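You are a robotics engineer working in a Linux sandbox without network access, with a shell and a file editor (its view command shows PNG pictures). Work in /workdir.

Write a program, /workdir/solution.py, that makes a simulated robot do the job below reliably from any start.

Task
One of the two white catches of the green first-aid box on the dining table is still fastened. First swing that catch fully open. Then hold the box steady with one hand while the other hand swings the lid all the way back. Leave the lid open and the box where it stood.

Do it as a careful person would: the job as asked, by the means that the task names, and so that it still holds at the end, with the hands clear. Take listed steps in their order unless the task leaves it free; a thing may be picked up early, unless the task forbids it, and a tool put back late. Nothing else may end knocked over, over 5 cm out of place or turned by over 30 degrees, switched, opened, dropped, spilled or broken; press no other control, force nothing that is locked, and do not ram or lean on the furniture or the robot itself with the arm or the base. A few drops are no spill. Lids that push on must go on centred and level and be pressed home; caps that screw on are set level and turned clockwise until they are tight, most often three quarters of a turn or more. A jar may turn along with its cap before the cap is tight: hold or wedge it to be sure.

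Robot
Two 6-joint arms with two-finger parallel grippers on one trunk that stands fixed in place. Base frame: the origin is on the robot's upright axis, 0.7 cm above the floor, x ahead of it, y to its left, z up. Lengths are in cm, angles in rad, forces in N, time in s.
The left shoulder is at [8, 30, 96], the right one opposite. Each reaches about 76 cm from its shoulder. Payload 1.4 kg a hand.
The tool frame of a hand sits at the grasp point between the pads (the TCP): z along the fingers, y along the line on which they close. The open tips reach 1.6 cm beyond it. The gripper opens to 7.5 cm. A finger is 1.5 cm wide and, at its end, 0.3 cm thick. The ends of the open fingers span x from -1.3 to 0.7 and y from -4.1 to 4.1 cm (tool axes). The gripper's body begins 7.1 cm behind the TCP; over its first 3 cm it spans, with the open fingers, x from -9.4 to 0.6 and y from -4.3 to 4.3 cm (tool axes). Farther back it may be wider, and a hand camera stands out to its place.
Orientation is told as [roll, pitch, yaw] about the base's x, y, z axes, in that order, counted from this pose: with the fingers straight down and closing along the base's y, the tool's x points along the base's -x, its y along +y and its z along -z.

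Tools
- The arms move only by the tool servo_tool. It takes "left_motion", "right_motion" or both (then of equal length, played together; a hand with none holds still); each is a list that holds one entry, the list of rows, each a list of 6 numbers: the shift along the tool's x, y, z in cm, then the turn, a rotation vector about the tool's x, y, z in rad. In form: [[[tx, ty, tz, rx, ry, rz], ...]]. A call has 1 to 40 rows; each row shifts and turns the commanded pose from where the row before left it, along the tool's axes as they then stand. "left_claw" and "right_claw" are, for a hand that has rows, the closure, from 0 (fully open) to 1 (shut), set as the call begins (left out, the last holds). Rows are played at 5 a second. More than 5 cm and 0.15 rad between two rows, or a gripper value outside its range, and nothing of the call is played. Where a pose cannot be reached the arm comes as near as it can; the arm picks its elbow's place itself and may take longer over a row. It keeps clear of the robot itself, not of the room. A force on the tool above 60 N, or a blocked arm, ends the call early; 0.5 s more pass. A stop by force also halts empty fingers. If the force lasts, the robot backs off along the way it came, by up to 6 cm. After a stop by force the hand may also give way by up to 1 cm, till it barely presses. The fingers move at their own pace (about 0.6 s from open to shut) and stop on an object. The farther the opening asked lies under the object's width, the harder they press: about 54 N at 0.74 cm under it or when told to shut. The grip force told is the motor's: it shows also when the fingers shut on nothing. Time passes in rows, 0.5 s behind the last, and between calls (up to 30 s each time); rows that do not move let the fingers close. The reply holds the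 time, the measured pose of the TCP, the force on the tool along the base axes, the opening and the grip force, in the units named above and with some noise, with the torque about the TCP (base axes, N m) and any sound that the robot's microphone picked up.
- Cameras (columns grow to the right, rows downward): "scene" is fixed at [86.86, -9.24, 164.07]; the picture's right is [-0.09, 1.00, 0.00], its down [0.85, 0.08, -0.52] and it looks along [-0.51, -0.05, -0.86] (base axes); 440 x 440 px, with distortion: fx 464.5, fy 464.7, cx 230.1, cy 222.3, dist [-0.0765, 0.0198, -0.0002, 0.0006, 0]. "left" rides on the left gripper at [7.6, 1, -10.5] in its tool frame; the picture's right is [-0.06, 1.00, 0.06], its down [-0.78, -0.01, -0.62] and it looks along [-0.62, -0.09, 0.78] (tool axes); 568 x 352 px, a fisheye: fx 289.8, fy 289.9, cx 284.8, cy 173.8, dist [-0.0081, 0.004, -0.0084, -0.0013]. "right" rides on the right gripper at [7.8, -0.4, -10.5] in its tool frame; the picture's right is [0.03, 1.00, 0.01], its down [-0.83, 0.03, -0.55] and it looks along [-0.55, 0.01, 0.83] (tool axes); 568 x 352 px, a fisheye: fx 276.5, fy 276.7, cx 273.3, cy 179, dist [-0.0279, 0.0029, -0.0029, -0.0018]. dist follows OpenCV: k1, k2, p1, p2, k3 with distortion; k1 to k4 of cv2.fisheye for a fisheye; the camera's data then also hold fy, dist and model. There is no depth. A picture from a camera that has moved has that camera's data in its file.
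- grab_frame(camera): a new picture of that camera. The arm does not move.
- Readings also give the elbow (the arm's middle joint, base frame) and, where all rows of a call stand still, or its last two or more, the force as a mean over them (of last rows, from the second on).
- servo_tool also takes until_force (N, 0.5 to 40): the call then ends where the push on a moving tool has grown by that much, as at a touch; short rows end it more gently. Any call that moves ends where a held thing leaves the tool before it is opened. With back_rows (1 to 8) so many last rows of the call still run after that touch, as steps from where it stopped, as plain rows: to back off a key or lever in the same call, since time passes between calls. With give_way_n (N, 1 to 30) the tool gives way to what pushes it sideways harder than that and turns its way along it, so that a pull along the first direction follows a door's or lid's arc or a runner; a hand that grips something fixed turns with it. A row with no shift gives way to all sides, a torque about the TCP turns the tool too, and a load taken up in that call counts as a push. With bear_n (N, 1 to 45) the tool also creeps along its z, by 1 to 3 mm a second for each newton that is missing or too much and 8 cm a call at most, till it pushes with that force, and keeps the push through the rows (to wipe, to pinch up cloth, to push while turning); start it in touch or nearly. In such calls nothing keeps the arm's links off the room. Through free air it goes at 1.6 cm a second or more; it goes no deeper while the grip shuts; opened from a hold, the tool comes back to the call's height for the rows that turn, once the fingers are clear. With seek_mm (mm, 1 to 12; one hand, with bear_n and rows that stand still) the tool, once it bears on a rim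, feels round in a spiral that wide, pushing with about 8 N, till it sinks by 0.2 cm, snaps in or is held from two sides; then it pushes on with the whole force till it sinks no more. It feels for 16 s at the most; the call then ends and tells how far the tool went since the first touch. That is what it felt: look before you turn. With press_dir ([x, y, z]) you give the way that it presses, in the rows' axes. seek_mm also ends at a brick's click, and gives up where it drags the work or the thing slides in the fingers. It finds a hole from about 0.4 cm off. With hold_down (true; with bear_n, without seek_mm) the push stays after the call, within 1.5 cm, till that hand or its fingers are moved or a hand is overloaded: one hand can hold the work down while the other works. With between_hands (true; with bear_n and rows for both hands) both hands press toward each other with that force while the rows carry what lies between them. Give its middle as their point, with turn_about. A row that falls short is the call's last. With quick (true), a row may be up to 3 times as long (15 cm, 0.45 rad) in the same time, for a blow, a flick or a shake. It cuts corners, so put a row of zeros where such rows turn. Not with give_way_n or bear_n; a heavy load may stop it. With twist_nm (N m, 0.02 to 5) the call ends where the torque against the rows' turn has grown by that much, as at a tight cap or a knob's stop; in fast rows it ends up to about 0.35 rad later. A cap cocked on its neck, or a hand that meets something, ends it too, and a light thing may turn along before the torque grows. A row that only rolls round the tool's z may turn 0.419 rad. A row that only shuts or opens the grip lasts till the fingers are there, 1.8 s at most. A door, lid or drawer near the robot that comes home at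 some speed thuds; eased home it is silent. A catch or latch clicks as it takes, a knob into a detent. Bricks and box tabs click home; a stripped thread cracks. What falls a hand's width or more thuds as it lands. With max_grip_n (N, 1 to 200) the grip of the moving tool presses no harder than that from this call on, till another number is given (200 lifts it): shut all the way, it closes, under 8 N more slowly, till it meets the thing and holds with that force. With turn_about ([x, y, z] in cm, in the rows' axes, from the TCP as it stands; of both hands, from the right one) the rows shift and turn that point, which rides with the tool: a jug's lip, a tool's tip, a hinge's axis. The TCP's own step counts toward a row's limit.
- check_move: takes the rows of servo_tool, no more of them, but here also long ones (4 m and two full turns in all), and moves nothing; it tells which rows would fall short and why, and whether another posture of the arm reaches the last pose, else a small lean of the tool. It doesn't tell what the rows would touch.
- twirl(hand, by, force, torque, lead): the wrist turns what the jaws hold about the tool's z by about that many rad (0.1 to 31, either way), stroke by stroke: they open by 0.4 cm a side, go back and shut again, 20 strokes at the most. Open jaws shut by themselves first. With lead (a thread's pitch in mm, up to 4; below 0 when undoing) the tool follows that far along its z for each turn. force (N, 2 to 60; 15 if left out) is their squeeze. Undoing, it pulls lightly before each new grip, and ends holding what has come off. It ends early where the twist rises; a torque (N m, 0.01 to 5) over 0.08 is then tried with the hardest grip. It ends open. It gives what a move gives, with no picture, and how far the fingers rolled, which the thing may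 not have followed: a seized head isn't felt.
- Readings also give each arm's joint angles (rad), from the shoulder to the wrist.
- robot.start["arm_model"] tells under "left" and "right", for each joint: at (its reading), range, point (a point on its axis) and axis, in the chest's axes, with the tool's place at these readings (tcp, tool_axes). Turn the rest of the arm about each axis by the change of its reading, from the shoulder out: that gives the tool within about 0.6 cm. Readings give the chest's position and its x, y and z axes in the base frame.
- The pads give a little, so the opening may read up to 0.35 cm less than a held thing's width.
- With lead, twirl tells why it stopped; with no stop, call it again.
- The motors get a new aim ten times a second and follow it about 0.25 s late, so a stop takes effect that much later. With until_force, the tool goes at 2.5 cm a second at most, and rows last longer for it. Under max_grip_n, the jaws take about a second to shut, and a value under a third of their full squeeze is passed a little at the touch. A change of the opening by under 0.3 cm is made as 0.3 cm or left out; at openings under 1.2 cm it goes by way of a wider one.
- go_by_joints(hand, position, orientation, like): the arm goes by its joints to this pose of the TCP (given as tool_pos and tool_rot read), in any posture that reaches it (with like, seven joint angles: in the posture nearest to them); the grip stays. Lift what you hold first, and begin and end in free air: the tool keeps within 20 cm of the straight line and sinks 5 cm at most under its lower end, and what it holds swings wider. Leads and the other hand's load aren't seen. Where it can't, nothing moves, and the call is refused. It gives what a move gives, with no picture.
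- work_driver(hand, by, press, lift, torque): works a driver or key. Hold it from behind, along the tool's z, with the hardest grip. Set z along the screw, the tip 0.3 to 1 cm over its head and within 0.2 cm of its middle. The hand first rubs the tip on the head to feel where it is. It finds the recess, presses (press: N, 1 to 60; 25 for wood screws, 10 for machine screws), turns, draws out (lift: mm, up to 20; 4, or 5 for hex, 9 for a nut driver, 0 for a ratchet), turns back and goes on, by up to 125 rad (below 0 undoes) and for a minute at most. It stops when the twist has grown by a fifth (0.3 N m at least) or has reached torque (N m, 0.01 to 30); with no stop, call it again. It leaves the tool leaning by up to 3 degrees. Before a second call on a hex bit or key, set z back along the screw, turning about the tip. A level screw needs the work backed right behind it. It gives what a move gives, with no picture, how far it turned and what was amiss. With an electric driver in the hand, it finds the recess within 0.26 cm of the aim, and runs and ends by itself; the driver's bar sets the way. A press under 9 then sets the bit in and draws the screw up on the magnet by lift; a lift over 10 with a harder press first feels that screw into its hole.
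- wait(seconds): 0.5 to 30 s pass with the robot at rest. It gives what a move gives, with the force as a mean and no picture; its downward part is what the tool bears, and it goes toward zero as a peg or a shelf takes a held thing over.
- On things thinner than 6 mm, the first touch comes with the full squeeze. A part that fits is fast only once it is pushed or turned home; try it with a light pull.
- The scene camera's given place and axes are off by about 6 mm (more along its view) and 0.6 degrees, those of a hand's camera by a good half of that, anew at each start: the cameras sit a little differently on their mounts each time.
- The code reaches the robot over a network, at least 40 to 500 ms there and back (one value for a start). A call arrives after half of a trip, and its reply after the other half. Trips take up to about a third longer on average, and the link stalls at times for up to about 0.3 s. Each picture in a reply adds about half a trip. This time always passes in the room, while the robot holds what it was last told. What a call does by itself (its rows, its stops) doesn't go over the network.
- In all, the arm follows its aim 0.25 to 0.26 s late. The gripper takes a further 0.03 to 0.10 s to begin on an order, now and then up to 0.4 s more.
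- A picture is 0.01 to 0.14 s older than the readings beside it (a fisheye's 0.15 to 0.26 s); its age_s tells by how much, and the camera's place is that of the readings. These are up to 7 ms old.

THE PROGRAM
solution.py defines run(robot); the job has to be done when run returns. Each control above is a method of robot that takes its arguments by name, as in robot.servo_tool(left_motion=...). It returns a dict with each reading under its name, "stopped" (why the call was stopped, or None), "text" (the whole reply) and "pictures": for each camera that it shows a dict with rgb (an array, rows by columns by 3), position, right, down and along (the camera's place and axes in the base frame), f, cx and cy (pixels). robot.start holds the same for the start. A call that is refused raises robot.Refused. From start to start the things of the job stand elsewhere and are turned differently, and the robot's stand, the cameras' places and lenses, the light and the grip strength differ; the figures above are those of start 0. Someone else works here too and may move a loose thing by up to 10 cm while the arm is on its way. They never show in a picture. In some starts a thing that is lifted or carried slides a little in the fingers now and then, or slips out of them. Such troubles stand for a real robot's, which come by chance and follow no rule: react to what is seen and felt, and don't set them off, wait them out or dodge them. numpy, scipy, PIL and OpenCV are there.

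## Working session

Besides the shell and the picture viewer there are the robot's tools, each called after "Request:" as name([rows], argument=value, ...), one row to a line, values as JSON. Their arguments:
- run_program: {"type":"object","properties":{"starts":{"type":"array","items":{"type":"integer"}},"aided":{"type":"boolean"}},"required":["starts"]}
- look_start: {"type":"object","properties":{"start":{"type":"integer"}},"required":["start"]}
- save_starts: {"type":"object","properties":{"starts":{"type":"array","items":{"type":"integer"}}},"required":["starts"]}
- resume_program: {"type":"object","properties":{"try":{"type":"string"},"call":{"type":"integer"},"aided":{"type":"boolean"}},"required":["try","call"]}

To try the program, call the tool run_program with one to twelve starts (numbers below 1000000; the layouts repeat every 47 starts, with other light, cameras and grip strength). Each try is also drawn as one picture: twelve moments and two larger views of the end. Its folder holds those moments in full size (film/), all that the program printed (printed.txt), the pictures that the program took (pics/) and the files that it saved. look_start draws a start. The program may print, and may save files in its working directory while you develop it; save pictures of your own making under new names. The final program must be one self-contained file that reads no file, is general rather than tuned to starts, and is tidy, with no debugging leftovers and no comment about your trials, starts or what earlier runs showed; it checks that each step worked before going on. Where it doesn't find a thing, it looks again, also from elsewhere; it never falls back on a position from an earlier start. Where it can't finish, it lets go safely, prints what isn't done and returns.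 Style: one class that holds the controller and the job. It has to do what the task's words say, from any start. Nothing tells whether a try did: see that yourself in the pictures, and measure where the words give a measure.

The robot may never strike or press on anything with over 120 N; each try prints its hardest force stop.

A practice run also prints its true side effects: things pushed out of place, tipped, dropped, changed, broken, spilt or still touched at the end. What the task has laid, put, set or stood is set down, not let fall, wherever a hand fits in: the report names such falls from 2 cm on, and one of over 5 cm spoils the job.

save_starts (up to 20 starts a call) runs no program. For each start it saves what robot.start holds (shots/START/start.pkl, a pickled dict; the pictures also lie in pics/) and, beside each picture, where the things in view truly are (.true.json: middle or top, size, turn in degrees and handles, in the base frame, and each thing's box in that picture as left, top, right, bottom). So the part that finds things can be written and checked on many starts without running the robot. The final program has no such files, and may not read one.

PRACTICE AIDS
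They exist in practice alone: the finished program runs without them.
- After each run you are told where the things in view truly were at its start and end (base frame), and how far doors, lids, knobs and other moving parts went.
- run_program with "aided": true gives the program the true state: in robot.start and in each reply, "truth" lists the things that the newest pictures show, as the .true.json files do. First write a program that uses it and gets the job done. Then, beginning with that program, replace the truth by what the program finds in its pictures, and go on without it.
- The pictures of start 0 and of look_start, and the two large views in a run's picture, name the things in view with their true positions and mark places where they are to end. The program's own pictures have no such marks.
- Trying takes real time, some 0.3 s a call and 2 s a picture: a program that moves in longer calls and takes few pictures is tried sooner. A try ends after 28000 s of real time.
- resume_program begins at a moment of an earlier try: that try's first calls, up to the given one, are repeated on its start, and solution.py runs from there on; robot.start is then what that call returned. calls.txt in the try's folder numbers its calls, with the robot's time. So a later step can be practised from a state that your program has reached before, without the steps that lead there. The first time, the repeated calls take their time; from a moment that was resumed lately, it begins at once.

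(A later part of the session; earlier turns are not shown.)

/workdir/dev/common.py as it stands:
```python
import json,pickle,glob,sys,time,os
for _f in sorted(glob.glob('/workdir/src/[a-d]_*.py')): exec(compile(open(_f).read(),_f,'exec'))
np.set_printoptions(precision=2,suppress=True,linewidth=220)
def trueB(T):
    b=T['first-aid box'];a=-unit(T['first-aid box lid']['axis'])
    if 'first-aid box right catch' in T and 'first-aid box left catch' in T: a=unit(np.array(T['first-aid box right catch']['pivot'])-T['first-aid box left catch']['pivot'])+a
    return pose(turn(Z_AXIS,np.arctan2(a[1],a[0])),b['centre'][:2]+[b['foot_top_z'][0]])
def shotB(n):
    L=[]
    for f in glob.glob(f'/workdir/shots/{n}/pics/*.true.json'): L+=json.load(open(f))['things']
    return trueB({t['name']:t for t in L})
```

```bash
cd /workdir && dev/L 029_start6 40 100 | cut -c1-190
```

```text
PLAN pry left z [0.26 -0.27 -0.93] y [0. 0.96 -0.28] x [-0.97 -0.07 -0.25]
PLAN lid right w 4.0 z [0. 0.64 -0.77] x [-0. -0.77 -0.64] spin [150. 0. 0.] tip [0. -9.11 7.02] hold [-12. -6. 5.85] z [0.71 -0. -0.71] crack 12
 41 78.2 r [0.06 -10.4 7.4] dq [-1 11 -9 -5 -2 12] F [-5 -2 1] w 6.19 0N lid[-0.0] 
 LOC 11 r 0.84 265 tip [-0.18 -10.3 7.37] jump [-0.24 0.11 -0.03] err [-0.3 1.6 1.2] [1.3 -1.7 -3.1] 
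 43 79.7 r [-0.02 -9.12 7.07] dq [2 14 -13 9 2 5] F [-4 -3 1] w 6.19 0N lid[-0.0] 
 LOC 12 r 0.86 265 tip [0.24 -9.21 7.05] jump [0.26 -0.09 -0.02] err [-0.1 1.4 1.2] [1.4 -1.8 -2.8] 
 45 81.0 r [0.13 -9.14 7.04] dq [5 15 -15 12 3 -4] F [-2 -3 1] w 6.19 0N lid[-0.0] 
 46 82.0 r [-0.09 -9.1 7.] dq [5 15 -16 12 2 -3] F [-4 -4 0] w 6.19 0N lid[-0.0] 
 LOC 13 r 0.85 269 tip [-0.07 -9.09 7.02] jump [0.02 0.01 0.02] err [-0.1 1.4 1.2] [1.5 -1.8 -2.8] 
 48 85.0 r [-0.06 -9.1 6.95] dq [3 11 -9 4 -2 -1] F [-6 -3 0] w 3.99 9N lid[0.0] box [-0.1 0.1 0.] 0 0
 49 86.2 r [-0.06 -9.1 6.95] dq [3 11 -9 4 -2 -1] F [-5 -2 0] w 3.99 9N lid[0.0] box [-0.1 0.1 0.] 0 0
brace_box left
 51 97.4 l [-15.48 -5.84 11.36] dq [3 5 3 -4 -2 -2] F [1 -1 1] w 7.46 0N lid[-0.0] box [-0.1 0.1 0.] 0 0
 TRK 14 True 0.94 [-0.02 0.12] -0.5 lid 0.0
 LOC 15 l 0.92 152 tip [-16.07 -5.81 12.58] jump [-0.66 0.07 1.22] err [-0.9 0.8 1.9] [-3.5 1.8 -2.] 
 54 99.7 l [-16.01 -5.84 12.59] dq [2 3 3 0 -2 0] F [0 1 2] w 0.0 39N lid[-0.0] box [-0.1 0.1 0.] 0 0
 55 102.1 l [-13.62 -6.1 5.67] dq [-8 8 -7 -14 -11 -6] F [-3 1 2] w 0.0 38N lid[-0.0] box [-0.1 0.1 0.] 0 0
 LOC 16 l 0.92 120 tip [-13.51 -6.2 5.63] jump [0.1 -0.1 -0.03] err [-0.9 0.7 1.9] [-3.4 2. -1.6] 
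 57 103.8 l [-12.64 -6.02 5.58] dq [-7 12 -10 -9 -9 1] F [-4 1 3] w 0.0 39N lid[0.0] 
 LOC 17 r 0.85 250 tip [-0.03 -9.12 6.95] jump [-0.1 0.01 0.] err [-0.2 1.5 1.2] [1.5 -1.8 -2.8] 
carry_lid right 0.30398285868385394 0.10471975511965978 left
 59 111.1 r [0.08 -9.74 10.03] dq [0 -31 -14 -36 -38 4] F [4 2 -3] w 3.99 9N lid[9.8] box [0.2 -1. 0.] -1 0
 59 111.1 l [-12.6 -6.05 5.07] dq [-4 2 -7 -19 -3 -2] F [-4 2 2] w 0.0 38N lid[9.8] box [0.2 -1. 0.] -1 0
 TRK 18 True 0.92 [0.26 -1.] -1.7 lid 10.7
 61 114.9 r [-0.08 -7.92 11.34] dq [2 -36 -11 -47 -46 4] F [3 1 -4] w 3.99 9N lid[12.8] box [0.2 -0.6 0.] 0 0
 61 114.9 l [-12.82 -5.13 4.99] dq [-5 2 -10 -20 -7 0] F [-4 2 3] w 0.0 39N lid[12.8] box [0.2 -0.6 0.] 0 0
 TRK 19 True 0.93 [0.16 -0.56] -0.9 lid 13.2
pinch_wall left
 63 116.8 l [-13.64 -6.11 7.49] dq [-1 -14 16 -2 1 -4] F [2 0 -2] w 0.0 38N lid[12.8] box [0.2 -0.6 0.] 0 0
 64 118.0 l [-13.7 -6.09 7.44] dq [-1 -14 15 -3 1 -3] F [2 -1 -1] w 2.59 0N lid[12.8] box [0.2 -0.6 0.] 0 0
 65 119.0 l [-13.79 -6.06 7.54] dq [-4 -11 16 -14 -4 -3] F [2 -1 -2] w 2.59 0N lid[12.8] box [0.2 -0.6 0.] 0 0
 LOC 20 l 0.91 126 tip [-13.8 -6.08 7.6] jump [-0.01 -0.02 0.07] err [-0.9 0.7 1.9] [-3.3 2.2 -1.6] [90. 90. 13.2]
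 67 120.9 l [-11.71 -5.96 5.85] dq [-4 0 -2 -5 -7 -5] F [-2 -1 4] w 2.59 0N lid[12.8] box [0.2 -0.6 0.] 0 0
 68 121.9 l [-11.75 -6.07 5.84] dq [-7 -9 10 -3 -8 -5] F [2 -1 -2] w 2.59 0N lid[12.8] box [0.2 -0.6 0.] 0 0
 69 122.9 l [-12.31 -5.9 5.53] dq [-3 -16 8 -2 -4 -3] F [1 -2 -2] w 2.59 0N lid[12.8] box [0.2 -0.6 0.] 0 0
 70 124.1 l [-12.05 -6.07 5.97] dq [-2 -13 1 -1 -3 -3] F [0 -1 -1] w 2.59 0N lid[12.8] box [0.2 -0.6 0.] 0 0
 LOC 21 l 0.91 122 tip [-12.09 -6.06 5.99] jump [-0.05 0.01 0.02] err [-0.9 0.7 2.] [-3.1 2.2 -1.6] [90. 90. 13.2]
 72 126.4 l [-12.11 -6.05 5.98] dq [-3 -12 3 -5 -4 -8] F [2 0 1] w 1.4 14N lid[12.9] box [0.2 -0.6 0.] 0 0
 73 127.6 l [-12.11 -6.05 5.98] dq [-3 -12 3 -5 -4 -8] F [1 -1 0] w 1.4 14N lid[12.9] box [0.2 -0.6 0.] 0 0
carry_lid right 1.7976891295541595 0.07853981633974483
 74 136.0 r [0.16 -5.67 17.06] dq [8 -39 -20 -47 -49 -14] F [0 1 -5] w 3.99 9N lid[33.4] box [0.2 -0.7 0.] -1 0
 TRK 22 True 0.92 [0.23 -0.7] -1.3 lid 33.4
 76 144.7 r [-0.36 -1.78 19.63] dq [15 -2 -27 -123 -33 32] F [-6 -6 -2] w 3.99 10N lid[43.6] box [-0.3 1. 0.] 2 0
 TRK 23 True 0.91 [-0.35 1.] 1.4 lid 43.9
 79 154.4 r [0.04 0.18 22.16] dq [13 4 -32 -116 0 42] F [-6 -7 -2] w 3.99 10N lid[56.0] box [-0.5 1.8 0.] 2 0
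 TRK 24 True 0.95 [-0.46 1.76] 1.4 lid 56.5
 82 164.0 r [0.39 4.06 24.5] dq [8 1 -18 -86 15 23] F [-4 -5 -1] w 3.99 9N lid[73.3] box [-0.4 1.4 0.] 2 0
 TRK 25 True 0.95 [-0.33 1.5] 1.1 lid 73.8
 84 170.9 r [0.74 7.57 27.51] dq [0 0 0 0 0 0] F [5 3 0] w 1.15 0N lid[81.9] box [-0.3 1.1 0.] 1 0 stopped in row 24 (right hand): the held thing left the tool
!! carry_lid the lid's tab has slipped out of the fingers
!! open_lid the lid's tab has slipped out of the fingers
let_go
withdraw left
 85 172.3 l [-12.17 -6.28 6.06] dq [0 0 0 0 0 2] F [0 1 0] w 2.94 0N lid[81.9] box [-0.3 1.1 0.] 1 0
 86 174.7 l [-14.87 -6.37 11.48] dq [5 -10 -2 0 7 3] F [1 1 -2] w 2.94 0N lid[81.9] box [-0.3 1.1 0.] 1 0
 88 187.0 l [-33.05 11.38 21.7] dq [-9 6 -3 9 12 2] F [1 0 1] w 2.94 0N lid[81.9] box [-0.3 1.1 0.] 1 0
withdraw right
 89 190.0 r [0.45 3.1 31.31] dq [-5 -15 -4 22 -5 -4] F [0 0 -2] w 0.0 0N lid[81.9] box [-0.3 1.1 0.] 1 0
 90 198.3 r [8.99 -52.36 20.64] dq [-6 -17 10 3 4 -3] F [4 -1 0] w 0.0 0N lid[81.9] box [-0.3 1.1 0.] 1 0
survey
 SURVEY [-0.2 1.19] 0.3 [90. 90. 82.2] lid[81.9] box [-0.3 1.1 0.] 1 0
open_lid
PLAN lid right w 4.0 z [0. 0.41 -0.91] x [-0. -0.91 -0.41] spin [170. 0. 0.] tip [0. -9.29 6.86] hold [-12. -6. 5.85] z [0.71 -0. -0.71] crack 12
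take_tab right
 92 209.4 r [0.39 5.91 27.72] dq [5 5 8 -2 0 7] F [-1 -1 1] w 6.19 0N lid[81.9] box [-0.3 1.1 0.] 1 0
 TRK 27 True 0.93 [-0.2 1.24] 0.4 lid 82.3
 LOC 28 r 0.88 76 tip [0.33 4.77 27.35] jump [-0.06 -1.1 -0.36] err [-0.8 1.4 1.6] [0.1 -1.6 -2.9] [90. 90. 82.3]
 95 211.5 r [-0.12 7.66 26.55] dq [4 13 -13 8 7 9] F [-6 -5 0] w 6.19 0N lid[81.9] box [-0.3 1.1 0.] 1 0
 LOC 29 r 0.86 78 tip [-0.18 7.61 26.46] jump [-0.06 -0.05 -0.09] err [-0.9 1.4 1.5] [0. -1.7 -2.7] [90. 90. 82.3]
 97 213.2 r [0.2 7.5 25.03] dq [0 14 -2 10 6 1] F [1 0 2] w 6.19 0N lid[81.9] box [-0.3 1.1 0.] 1 0
 98 214.2 r [0.07 7.53 25.01] dq [2 13 -4 10 5 2] F [-2 0 1] w 6.19 0N lid[81.9] box [-0.3 1.1 0.] 1 0
 99 215.2 r [-0.03 7.57 25.01] dq [2 11 -3 9 6 2] F [-3 -2 0] w 6.19 0N lid[81.9] box [-0.3 1.1 0.] 1 0
 LOC 30 r 0.86 77 tip [-0.1 7.59 25.03] jump [-0.07 0.02 0.02] err [-1. 1.4 1.5] [-0. -1.8 -2.7] [90. 90. 82.3]
```

```bash
cd /workdir && dev/L 029_start28 36 80 | cut -c1-190
```

```text
PLAN pry right z [0.34 -0.29 -0.89] y [0. 0.95 -0.31] x [-0.94 -0.11 -0.33]
 37 60.0 r [-10.84 -5.02 20.27] dq [6 -15 -4 0 12 6] F [-2 -1 -3] w 7.5 0N lid[-0.0] box [0.1 -0.1 0.] 1 0
 38 68.2 r [-40.63 -10. 18.89] dq [-3 -19 13 -2 -5 -1] F [4 0 0] w 7.5 0N lid[-0.0] box [0.1 -0.1 0.] 1 0
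survey
 SURVEY [0.14 -0.18] 0.9  lid[-0.0] box [0.1 -0.1 0.] 1 0
open_lid
PLAN lid right w 1.973835865343431 z [0.81 0.14 -0.57] x [-0.17 0.98 -0.] spin [17.85 -30.92 38.73] tip [0.11 -9.43 7.19] hold [-11.5 2. 7.09] z [0.54 -0.64 -0.54] crack 36
take_tab right
 40 79.2 r [-3.2 -11.35 12.78] dq [3 19 -6 0 -9 1] F [-2 0 1] w 4.19 0N lid[-0.0] box [0.1 -0.1 0.] 1 0
 TRK 9 True 0.91 [0.15 -0.17] 0.8 lid 0.0
 LOC 10 r 0.93 164 tip [-3.5 -11.96 12.84] jump [-0.3 -0.6 0.06] err [-0.5 -0.2 0.3] [-0.4 -1.2 -2.5] 
 43 82.1 r [0.07 -10.84 7.41] dq [5 14 -1 -10 8 5] F [6 0 0] w 4.19 0N lid[-0.0] box [0.1 -0.1 0.] 1 0
 LOC 11 r 0.86 115 tip [0.08 -10.94 7.25] jump [0. -0.1 -0.16] err [-0.4 -0.3 0.1] [-0.7 -1.1 -2.7] 
 45 83.7 r [-0.01 -9.41 6.59] dq [6 -22 14 -16 7 6] F [7 -1 -2] w 4.19 0N lid[-0.0] box [0.1 -0.1 0.] 1 0
 46 85.0 r [0.14 -9.5 7.43] dq [6 -19 7 -9 1 5] F [6 0 -3] w 4.19 0N lid[-0.0] box [0.1 -0.1 0.] 1 0
 47 86.0 r [0.17 -9.33 7.32] dq [5 -13 2 -2 3 3] F [3 -1 -2] w 4.19 0N lid[-0.0] box [0.1 -0.1 0.] 1 0
 48 87.1 r [0.14 -9.41 7.33] dq [3 -10 2 -3 4 3] F [-2 0 -1] w 4.19 0N lid[-0.0] box [0.1 -0.1 0.] 1 0
 49 88.2 r [0.14 -9.41 7.33] dq [3 -7 2 -3 6 2] F [2 -1 0] w 4.19 0N lid[-0.0] box [0.1 -0.1 0.] 1 0
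 50 89.2 r [0.14 -9.45 7.32] dq [2 -4 4 -7 6 0] F [3 0 -1] w 4.19 0N lid[-0.0] box [0.1 -0.1 0.] 1 0
 51 90.2 r [0.05 -9.4 7.12] dq [2 -1 -4 2 7 0] F [4 0 -1] w 4.19 0N lid[-0.0] box [0.1 -0.1 0.] 1 0
 LOC 12 r 0.87 111 tip [0.16 -9.3 7.09] jump [0.11 0.1 -0.03] err [-0.4 -0.2 0.1] [-0.7 -0.9 -2.8] 
 53 93.2 r [0.27 -9.37 7.17] dq [2 -1 -1 5 4 -1] F [2 0 -1] w 2.0 8N lid[0.0] box [0.3 -0.1 0.] 1 0
 54 94.5 r [0.27 -9.37 7.17] dq [2 -1 -1 5 4 -1] F [2 0 0] w 2.0 9N lid[-0.0] box [0.3 -0.1 0.] 1 0
brace_box left
 56 105.3 l [-15. 4.64 10.78] dq [3 9 -4 -3 0 0] F [-2 5 0] w 7.5 0N lid[0.0] box [0.3 -0.1 0.] 1 0
 TRK 13 True 0.91 [0.34 -0.17] 1.2 lid 0.1
 LOC 14 l 0.87 80 tip [-14.62 5.23 10.71] jump [0.53 0.48 -0.08] err [0.1 0.7 -0.1] [-0.1 -0.6 1.8] [90. 90. 0.1]
 59 107.6 l [-14.63 5.23 10.7] dq [3 10 -5 -2 1 -1] F [-2 7 1] w 0.0 40N lid[0.0] box [0.3 -0.1 0.] 1 0
 60 109.8 l [-13.86 1.88 5.98] dq [-2 14 -11 1 -2 4] F [-3 5 1] w 0.0 40N lid[0.0] box [0.3 -0.1 0.] 1 0
 LOC 15 l 0.82 61 tip [-14.18 1.83 5.93] jump [-0.32 -0.05 -0.05] err [-0.1 0.5 -0.1] [-0.1 -0.9 2.] [90. 90. 0.1]
 62 111.2 l [-13.85 1.97 5.74] dq [-3 11 -3 3 5 4] F [-1 4 2] w 0.0 40N lid[0.0] box [0.3 -0.1 0.] 1 0
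 LOC 16 l 0.82 61 tip [-13.83 1.93 5.72] jump [0.02 -0.04 -0.02] err [-0.1 0.5 -0.1] [-0.1 -0.8 2.] [90. 90. 0.1]
 64 113.4 l [-13.05 2.15 5.14] dq [-9 -19 8 -7 1 -7] F [3 -8 -3] w 0.0 41N lid[0.0] box [0.3 -0.1 0.] 1 0
 LOC 17 r 0.88 106 tip [-0. -9.42 7.25] jump [-0.02 -0.05 0.05] err [-0.4 -0.2 0.1] [-0.8 -1. -2.9] [90. 90. 0.1]
carry_lid right 0.7223570684129123 0.10471975511965978 left
 66 122.7 r [-0.22 -8.35 13.1] dq [11 -27 11 0 4 -10] F [6 0 -2] w 1.17 10N lid[17.7] box [0.9 -0. 0.] 3 0
 66 122.7 l [-12.48 2.13 5.05] dq [-6 -21 4 1 0 -8] F [2 -6 -3] w 0.0 40N lid[17.7] box [0.9 -0. 0.] 3 0
 TRK 18 True 0.90 [0.99 -0.05] 2.9 lid 17.8
 68 124.8 r [-0.87 -8.23 13.23] dq [0 0 0 0 0 0] F [6 1 -1] w 0.0 1N lid[-0.0] box [1. 0. 0.] 3 0 heard: thud stopped in row 3 (right hand): the held thing left the tool
 68 124.8 l [-13.11 2.42 4.97] dq [0 0 0 0 0 0] F [0 0 1] w 0.0 40N lid[-0.0] box [1. 0. 0.] 3 0 heard: thud stopped in row 3 (right hand): the held thing left the tool
!! carry_lid the lid's tab has slipped out of the fingers
!! open_lid the lid's tab has slipped out of the fingers
let_go
withdraw left
 69 127.3 l [-15.01 5.19 9.17] dq [6 -12 -5 19 11 10] F [3 -3 -2] w 0.0 40N lid[-0.0] box [1. 0. 0.] 3 0
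 71 141.8 l [13.93 46.96 18.68] dq [-2 1 -6 4 -2 8] F [-3 -1 -1] w 0.0 40N lid[-0.0] box [1. 0. 0.] 3 0
withdraw right
 72 144.7 r [-4.17 -10.14 18.23] dq [-5 -10 -17 15 -5 -9] F [6 1 -3] w 0.0 45N lid[-0.0] box [1. 0. 0.] 3 0
 73 153.0 r [-40.87 -8.39 18.47] dq [-3 -10 6 5 4 -5] F [4 0 1] w 0.0 45N lid[-0.0] box [1. 0. 0.] 3 0
survey
 SURVEY [1.01 -0.03] 3.1  lid[-0.0] box [1. 0. 0.] 3 0
open_lid
draw_nearer
PLAN pry right z [0.57 -0.23 -0.79] y [0. 0.96 -0.28] x [-0.82 -0.16 -0.55]
 75 163.1 r [-2.07 1.35 14.71] dq [3 10 -4 -7 8 -6] F [-6 -3 -1] w 7.5 0N lid[-0.0] box [1. 0. 0.] 3 0
 TRK 20 True 0.91 [1. -0.03] 3.1 lid 0.0
 LOC 21 r 0.95 190 tip [-2.85 1.48 15.09] jump [-0.78 0.14 0.38] err [-0.1 0.2 0.2] [0.2 -0.7 -2.1] 
 78 165.5 r [-2.71 1.44 15.11] dq [0 7 -2 -3 -2 -2] F [-5 -4 0] w 0.0 45N lid[-0.0] box [1. 0. 0.] 3 0
 79 167.7 r [0.44 0.37 9.4] dq [-2 13 -8 -8 -5 -8] F [-6 -3 0] w 0.0 44N lid[-0.0] box [1. 0. 0.] 3 0
 LOC 22 r 0.93 153 tip [0.49 0.53 9.4] jump [0.05 0.16 -0.] err [-0.2 0.3 0.2] [0.1 -0.7 -2.3] 
PLAN pry right z [0.5 -0.24 -0.83] y [0. 0.96 -0.28] x [-0.87 -0.14 -0.48]
PLAN pry left z [0.05 -0.38 -0.92] y [-0.1 -0.92 0.37] x [0.99 -0.07 0.08]
PLAN pry left z [0.05 -0.38 -0.92] y [-0.1 -0.92 0.37] x [0.99 -0.07 0.08]
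PLAN pry left z [0.05 -0.38 -0.92] y [-0.1 -0.92 0.37] x [0.99 -0.07 0.08]
PLAN pry left z [0.05 -0.38 -0.92] y [-0.1 -0.92 0.37] x [0.99 -0.07 0.08]
PLAN pry left z [0.05 -0.38 -0.92] y [-0.1 -0.92 0.37] x [0.99 -0.07 0.08]
```

```bash
cd /workdir && cp -r src src_bak029 && cat dev/p1.py dev/p9.py; dev/K 029_start16 "PLAN lid"; dev/K 029_start29 "PLAN lid"; dev/L 029_start26 78 101 | cut -c1-170
```

```text
exec(open('/workdir/dev/common.py').read())
from multiprocessing import Pool
def one(n):
    B=shotB(n);t=time.time();r=plan_lid(B)
    o='%d %s %d '%(n,B[:2,3].round().astype(int),np.degrees(np.arctan2(B[1,0],B[0,0])))
    if not r: return o+'NONE'
    sw,g,ho,h=r
    hb=rate(ho,B,h.rim)[2];G=np.array([cdist(rate(sw,B,tab_pose(g,a))[2],hb)-ARM_RADII-ARM_RADII[:,None] for a in np.linspace(0,LID_OPEN,21)])
    o+='%s %s z%s spin%s %.1f hold%s crack %.0f %.1f gap %.1f %s'%(sw[0],'END' if g.width>3.9 else 'FACE%d'%round(-np.arcsin(g.R[2,2])/DEG),g.R[:,2].round(1)+0,(g.spin/DEG).round().astype(int),g.cost,apply(h.rim,TIP)[:2].round().astype(int),h.crack/DEG,h.cost,G.min(),np.array(np.unravel_index(G.argmin(),G.shape)))
    if h.opening==0: o+=' PIN z%s x%s'%(h.rim[:3,2].round(1),h.rim[:3,0].round(1))
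    return ' '.join(o.split()).replace('[ ','[').replace(' ]',']')
with Pool(2) as P:
    for l in P.imap(one,list(map(int,sys.argv[1:])) or range(40)): print(l)
exec(open('/workdir/dev/common.py').read())
from multiprocessing import Pool
def things(n):
    L=[]
    for f in glob.glob(f'/workdir/shots/{n}/pics/*.true.json'): L+=json.load(open(f))['things']
    return L
def hand_pts(G,w):
    f=finger_sections(w,np.linspace(1.6,-7.2,25));f=np.concatenate([np.linspace(f[:,:,i],f[:,:,i+2],8) for i in (0,1)]).reshape(-1,3)
    return apply(G,np.r_[f,vectors(*grid(np.linspace(-9.4,.6,10),np.linspace(-4.3,4.3,9),[-7.1,-10.1]))]).reshape(-1,3)
def one(n):
    B=shotB(n);b=[t for t in things(n) if t['name']=='fruit bowl']
    if not b: return '%d nobowl'%n
    c=apply(inv(B),b[0]['centre'])[:2];r=b[0]['size'][0]/2
    def cl(G,w):
        p=hand_pts(np.array(G),w);a,z=norm(p[:,:2]-c,axis=1)-r,p[:,2]-7.3
        return np.where((a<0)&(z<0),np.maximum(a,z),np.hypot(np.maximum(a,0),np.maximum(z,0))).min()
    h,G=plan_press(B,-8,CAP_BACK);o=[cl(place(G[:3,:3],vectors(-8,*np.transpose(CATCH_STROKE))),0)]
    p=plan_lid(B)
    if p:
        sw,g,ho,hold=p;G=tab_pose(g,0)
        o+=[cl([G,shifted(G,[0,-1.3,.3]),shifted(hover(G),-Y_AXIS)],g.width+2.2),min(cl([hold.brace,shifted(hold.brace,.8*hold.normal)],0),cl([hold.rim],hold.opening),cl([hover(hold.brace)],7.5))]
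    return '%d r%.1f at%s %s'%(n,r,c.round(),np.round(o,1)) if min(o)<3 else ''
with Pool(2) as P: print(*filter(None,P.map(one,range(40))),sep='\n')
PLAN lid left w 1.973835865343431 z [-0.81 0.14 -0.57] x [0.17 0.98 0.] spin [6.87 18.89 -19.8] tip [-0.11 -9.43 7.19] hold [-12. 0. 5.85] z [0.61 -0.5 -0.61] crack 34
PLAN lid right w 1.7324603231894253 z [0.63 0.53 -0.57] x [-0.64 0.77 -0.] spin [22.5 -26.81 0.] tip [-0.08 -9.28 7.29] hold [-11.5 0. 7.03] z [0.71 -0.5 -0.5] crack 20
PLAN pry right z [-0.57 -0.41 -0.71] y [0.19 -0.91 0.37] x [0.8 -0.08 -0.6]
PLAN lid right w 4.0 z [0. -0.64 -0.77] x [-0. 0.77 -0.64] spin [60. 0. 0.] tip [0. -10.63 6.88] hold [12. -6. 5.85] z [-0.71 -0. -0.71] crack 12
 78 155.7 l [13.65 -5.81 7.39] dq [-8 -13 11 1 -11 -7] F [3 -2 -2] w 2.58 0N lid[15.1] box [0. 1.7 0.] -3 0
 79 156.9 l [13.78 -6. 7.48] dq [-9 -12 6 -2 -15 -11] F [2 -1 -2] w 2.58 0N lid[15.1] box [0. 1.7 0.] -3 0
 LOC 21 l 0.88 155 tip [13.64 -5.84 7.33] jump [-0.14 0.16 -0.15] err [-0.1 1. -1.3] [-0.7 1. 1.2] [89.3 90. 14.8]
 81 159.3 l [11.82 -6.05 5.92] dq [2 6 0 -9 6 1] F [-3 1 1] w 2.58 0N lid[15.1] box [0. 1.7 0.] -3 0
 LOC 22 l 0.90 153 tip [11.93 -6.27 6.] jump [0.11 -0.22 0.08] err [0. 1.2 -1.2] [-0.8 0.9 1.] [89.3 90. 14.8]
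 83 162.5 l [11.97 -6.32 5.84] dq [1 3 4 -17 2 4] F [-2 1 1] w 1.33 10N lid[15.1] box [-0.1 1.6 0.] -3 0
 84 164.0 l [11.97 -6.32 5.84] dq [1 3 4 -17 2 4] F [-2 1 2] w 1.33 11N lid[15.1] box [-0.1 1.6 0.] -3 0
carry_lid right 1.7976891295541595 0.07853981633974483
 85 172.7 r [-0.22 -6.6 18.15] dq [0 -29 17 -20 -21 7] F [5 3 -1] w 3.98 10N lid[37.2] box [-0.1 1.7 0.] -3 0
 TRK 23 True 0.94 [-0.08 1.71] -2.6 lid 37.1
 87 182.0 r [-0.02 -1.14 23.1] dq [0 -20 8 -18 -28 4] F [9 2 0] w 3.98 10N lid[59.2] box [-0.1 1.8 0.] -3 0
 TRK 24 True 0.95 [-0.03 1.78] -2.9 lid 59.4
 89 191.4 r [-0.06 5.36 25.45] dq [-2 -22 15 -27 -34 5] F [5 1 0] w 3.98 11N lid[80.1] box [-0. 1.8 0.] -3 0
 TRK 25 True 0.94 [-0.05 1.85] -3.1 lid 80.4
 91 200.7 r [0.12 12.18 25.44] dq [-7 -9 15 -35 -44 9] F [4 2 -1] w 3.98 10N lid[100.0] box [-0. 2.1 0.] -4 0
 TRK 26 True 0.78 [0.04 2.16] -4.1 lid 100.0
put_back
 93 206.8 l [12.4 -7.06 6.12] dq [-10 -11 17 -26 26 13] F [2 0 0] w 1.16 9N lid[96.5] box [-0.4 1. 0.] -1 0
 93 206.8 r [-0.89 9.18 25.45] dq [0 0 -7 -17 -34 -3] F [-4 -1 -2] w 3.98 10N lid[96.5] box [-0.4 1. 0.] -1 0
 TRK 27 True 0.79 [-0.35 0.97] -0.4 lid 97.2
withdraw right
 95 209.9 r [0.46 10.39 25.5] dq [-1 -1 -6 -16 -15 -3] F [-1 -2 0] w 6.39 0N lid[96.5] box [-0.4 1. 0.] -1 0
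 96 212.9 r [0.53 14.52 30.48] dq [-7 -7 2 -13 -7 0] F [0 1 -2] w 6.39 0N lid[96.5] box [-0.4 1. 0.] -1 0
 97 221.5 r [-14.36 34.94 17.91] dq [-7 5 1 -3 4 1] F [-3 1 -1] w 6.39 0N lid[96.6] box [-0.4 1. 0.] -1 0
withdraw left
 98 223.2 l [12.32 -7.12 6.04] dq [-7 -11 16 -20 9 5] F [3 -1 -1] w 2.75 0N lid[96.6] box [-0.4 1. 0.] -1 0
 99 226.0 l [15. -7.28 11.47] dq [-5 -16 4 -4 -5 -6] F [0 0 -3] w 2.75 0N lid[96.6] box [-0.4 1. 0.] -1 0
 100 234.6 l [46.59 -15.07 18.99] dq [-6 -4 4 3 6 -10] F [-3 -2 -1] w 2.75 0N lid[96.6] box [-0.4 1. 0.] -1 0
survey
 SURVEY [-0.37 0.95] -0.4 [89.3 90. 97.3] lid[96.6] box [-0.4 1. 0.] -1 0
```

```bash
cd /workdir && dev/L 029_start19 62 100 | cut -c1-170
```

```text
PLAN pry left z [-0.57 -0.23 -0.79] y [0. -0.96 0.28] x [0.82 -0.16 -0.55]
PLAN lid left w 1.8352916259371663 z [-0.71 0.41 -0.57] x [0.5 0.87 0.] spin [32.29 38.49 -18.71] tip [0.01 -9.36 7.25] hold [11.5 0. 7.09] z [-0.54 -0.64 -0.54] crack 27
 63 124.2 l [-0.03 -9.46 7.38] dq [1 4 1 2 0 0] F [0 1 1] w 1.84 7N lid[0.5] box [-0.4 -0.2 0.] -1 0
 64 125.7 l [-0.03 -9.46 7.38] dq [1 4 1 2 0 0] F [-1 0 0] w 1.84 7N lid[0.5] box [-0.4 -0.2 0.] -1 0
brace_box right
 66 137.9 r [15.21 2.33 11.22] dq [2 13 8 -9 5 -7] F [0 -1 2] w 7.51 0N lid[0.5] box [-0.4 -0.2 0.] -1 0
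 TRK 14 True 0.96 [-0.39 -0.25] -1.0 lid 0.1
 LOC 15 r 0.87 69 tip [12.63 3.99 9.71] jump [-2.64 1.64 -1.52] err [1.5 -2.7 -1.4] [-3.4 1.4 0.2] [90. 90. 0.1]
 69 141.4 r [12.54 4.14 9.5] dq [2 10 9 -16 3 -8] F [0 -4 2] w 0.0 36N lid[0.5] box [-0.4 -0.2 0.] -1 0
 70 143.8 r [13.92 -0.08 6.16] dq [1 17 -15 -5 4 -6] F [-1 -6 3] w 0.0 36N lid[0.5] box [-0.4 -0.2 0.] -1 0
 71 145.2 r [13.81 -0.12 5.86] dq [0 17 -12 1 1 -3] F [-2 -4 2] w 0.0 36N lid[0.5] box [-0.4 -0.2 0.] -1 0
 LOC 16 r 0.81 47 tip [13.85 -0.22 5.73] jump [0.04 -0.1 -0.13] err [1.5 -2.6 -1.6] [-3.5 1.2 0.1] [90. 90. 0.1]
 73 148.2 r [12.82 0.23 5.14] dq [-6 -17 0 0 -2 -4] F [0 6 -2] w 0.0 36N lid[0.5] box [-0.4 -0.2 0.] -1 0
 LOC 17 l 0.84 129 tip [0.07 -9.48 7.39] jump [0.02 0.02 0.] err [0.6 -0.9 0.7] [-2.1 -1. -2.6] [90. 90. 0.1]
carry_lid left 0.5597045264305008 0.10471975511965978 right
 75 157.7 l [0.01 -8.07 13.77] dq [6 -17 5 17 7 1] F [5 1 -2] w 1.39 9N lid[20.8] box [-0.4 -0.2 0.] -1 0
 75 157.7 r [12.68 0.01 5.19] dq [-7 -13 -3 7 13 -2] F [0 3 -2] w 0.0 36N lid[20.8] box [-0.4 -0.2 0.] -1 0
 TRK 18 True 0.95 [-0.46 -0.22] -1.0 lid 20.5
 77 163.9 l [0.03 -6.43 16.84] dq [4 -14 -1 32 2 2] F [-2 0 -2] w 1.16 7N lid[32.1] box [-0.5 -0.2 0.] 0 0
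 77 163.9 r [12.7 -0.18 5.21] dq [-8 -15 0 11 16 -4] F [0 5 -2] w 0.0 35N lid[32.1] box [-0.5 -0.2 0.] 0 0
 TRK 19 True 0.96 [-0.55 -0.13] -0.8 lid 33.8
press_wall right
 79 166.5 r [13.08 0.09 7.16] dq [9 -24 -7 10 14 7] F [2 3 -2] w 0.0 35N lid[32.1] box [-0.5 -0.2 0.] 0 0
 80 168.0 r [13.66 -0.21 8.22] dq [8 -20 0 8 13 8] F [1 0 -2] w 0.0 35N lid[32.1] box [-0.5 -0.2 0.] 0 0
 81 169.8 r [13.59 -0.06 8.01] dq [5 -8 0 10 10 3] F [0 1 0] w 0.0 36N lid[32.1] box [-0.5 -0.2 0.] 0 0
 82 171.3 r [13.51 0.01 7.92] dq [3 0 0 8 6 3] F [1 2 1] w 0.0 35N lid[32.1] box [-0.5 -0.2 0.] 0 0
 83 172.7 r [13.45 0.08 7.75] dq [4 10 -6 9 6 3] F [-2 -4 2] w 0.0 35N lid[32.1] box [-0.5 -0.2 0.] 0 0
 LOC 20 r 0.85 62 tip [13.76 0.17 8.21] jump [0.31 0.09 0.46] err [1.2 -2.5 -1.1] [-3.1 1.3 0.1] [90. 90. 33.8]
 85 174.7 r [13.25 -0.25 7.85] dq [3 13 -7 4 1 -3] F [-2 -2 2] w 0.0 36N lid[32.1] box [-0.5 -0.2 0.] 0 0
 86 176.2 r [13.49 -0.16 7.47] dq [7 6 4 4 7 -3] F [-1 -1 1] w 0.0 35N lid[32.1] box [-0.5 -0.2 0.] 0 0
 LOC 21 r 0.81 59 tip [13.19 -0.11 7.46] jump [-0.3 0.04 -0.02] err [1.5 -2.7 -1.1] [-3. 1.5 0.3] [90. 90. 33.8]
 88 178.3 r [13.48 -0.12 7.55] dq [9 -3 -6 16 12 6] F [2 1 -1] w 0.0 36N lid[32.1] box [-0.5 -0.2 0.] 0 0
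 LOC 22 r 0.84 59 tip [13.46 -0.06 7.46] jump [-0.02 0.06 -0.09] err [1.5 -2.7 -1.2] [-3. 1.5 0.3] [90. 90. 33.8]
 90 180.7 r [12.57 -0.05 7.3] dq [-22 -18 9 0 -12 -6] F [-4 3 2] w 0.0 36N lid[32.2] box [-0.6 -0.2 0.] 0 0
 91 182.1 r [12.59 -0.07 7.41] dq [-17 -19 5 0 -3 -6] F [-2 5 -3] w 0.0 36N lid[32.2] box [-0.6 -0.2 0.] 0 0
 92 183.4 r [12.58 -0.06 7.38] dq [-18 -23 4 -2 1 -7] F [-2 5 0] w 0.0 36N lid[32.2] box [-0.6 -0.2 0.] 0 0
 93 184.7 r [12.56 -0.06 7.4] dq [-17 -25 3 -7 8 -8] F [-3 2 -2] w 0.0 36N lid[32.2] box [-0.6 -0.2 0.] 0 0
 94 187.0 r [12.51 -0.67 7.22] dq [-18 16 2 22 23 -1] F [-4 -2 4] w 0.0 35N lid[32.5] box [-0.7 -0.2 0.] 0 0
 95 188.9 r [12.77 0.33 4.7] dq [0 7 3 14 -2 5] F [0 -3 1] w 0.0 36N lid[32.5] box [-0.7 -0.2 0.] 0 0
 96 190.8 r [13.28 2.67 0.17] dq [0 19 1 35 -12 10] F [-2 0 4] w 0.0 36N lid[32.6] box [-0.7 -0.2 0.] 0 0
!! press_wall the fingers do not come to rest on the box's wall
!! open_lid the fingers do not come to rest on the box's wall
let_go
withdraw right
 97 193.7 r [14.84 5.38 4.44] dq [7 -25 9 8 11 5] F [2 3 -2] w 0.0 36N lid[32.6] box [-0.7 -0.2 0.] 0 0
 99 211.0 r [-11.85 52.68 16.26] dq [-2 -22 9 8 -8 2] F [4 -1 1] w 0.0 36N lid[32.8] box [-0.7 -0.2 0.] 0 0
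carry_lid left 0 0.06981317007977318
 100 219.7 l [-0.45 -8.53 12.39] dq [-5 22 -7 23 44 28] F [-7 0 2] w 1.26 15N lid[15.0] box [-1.5 -0.1 0.] 2 0
 TRK 23 True 0.96 [-1.52 -0.16] 1.5 lid 14.4
PLAN lid left w 1.8352916259371663 z [-0.71 0.41 -0.57] x [0.5 0.87 0.] spin [22.61 26.94 -19.37] tip [0.01 -9.36 7.25] hold [11.5 2. 7.03] z [-0.71 -0.5 -0.5] crack 27
```

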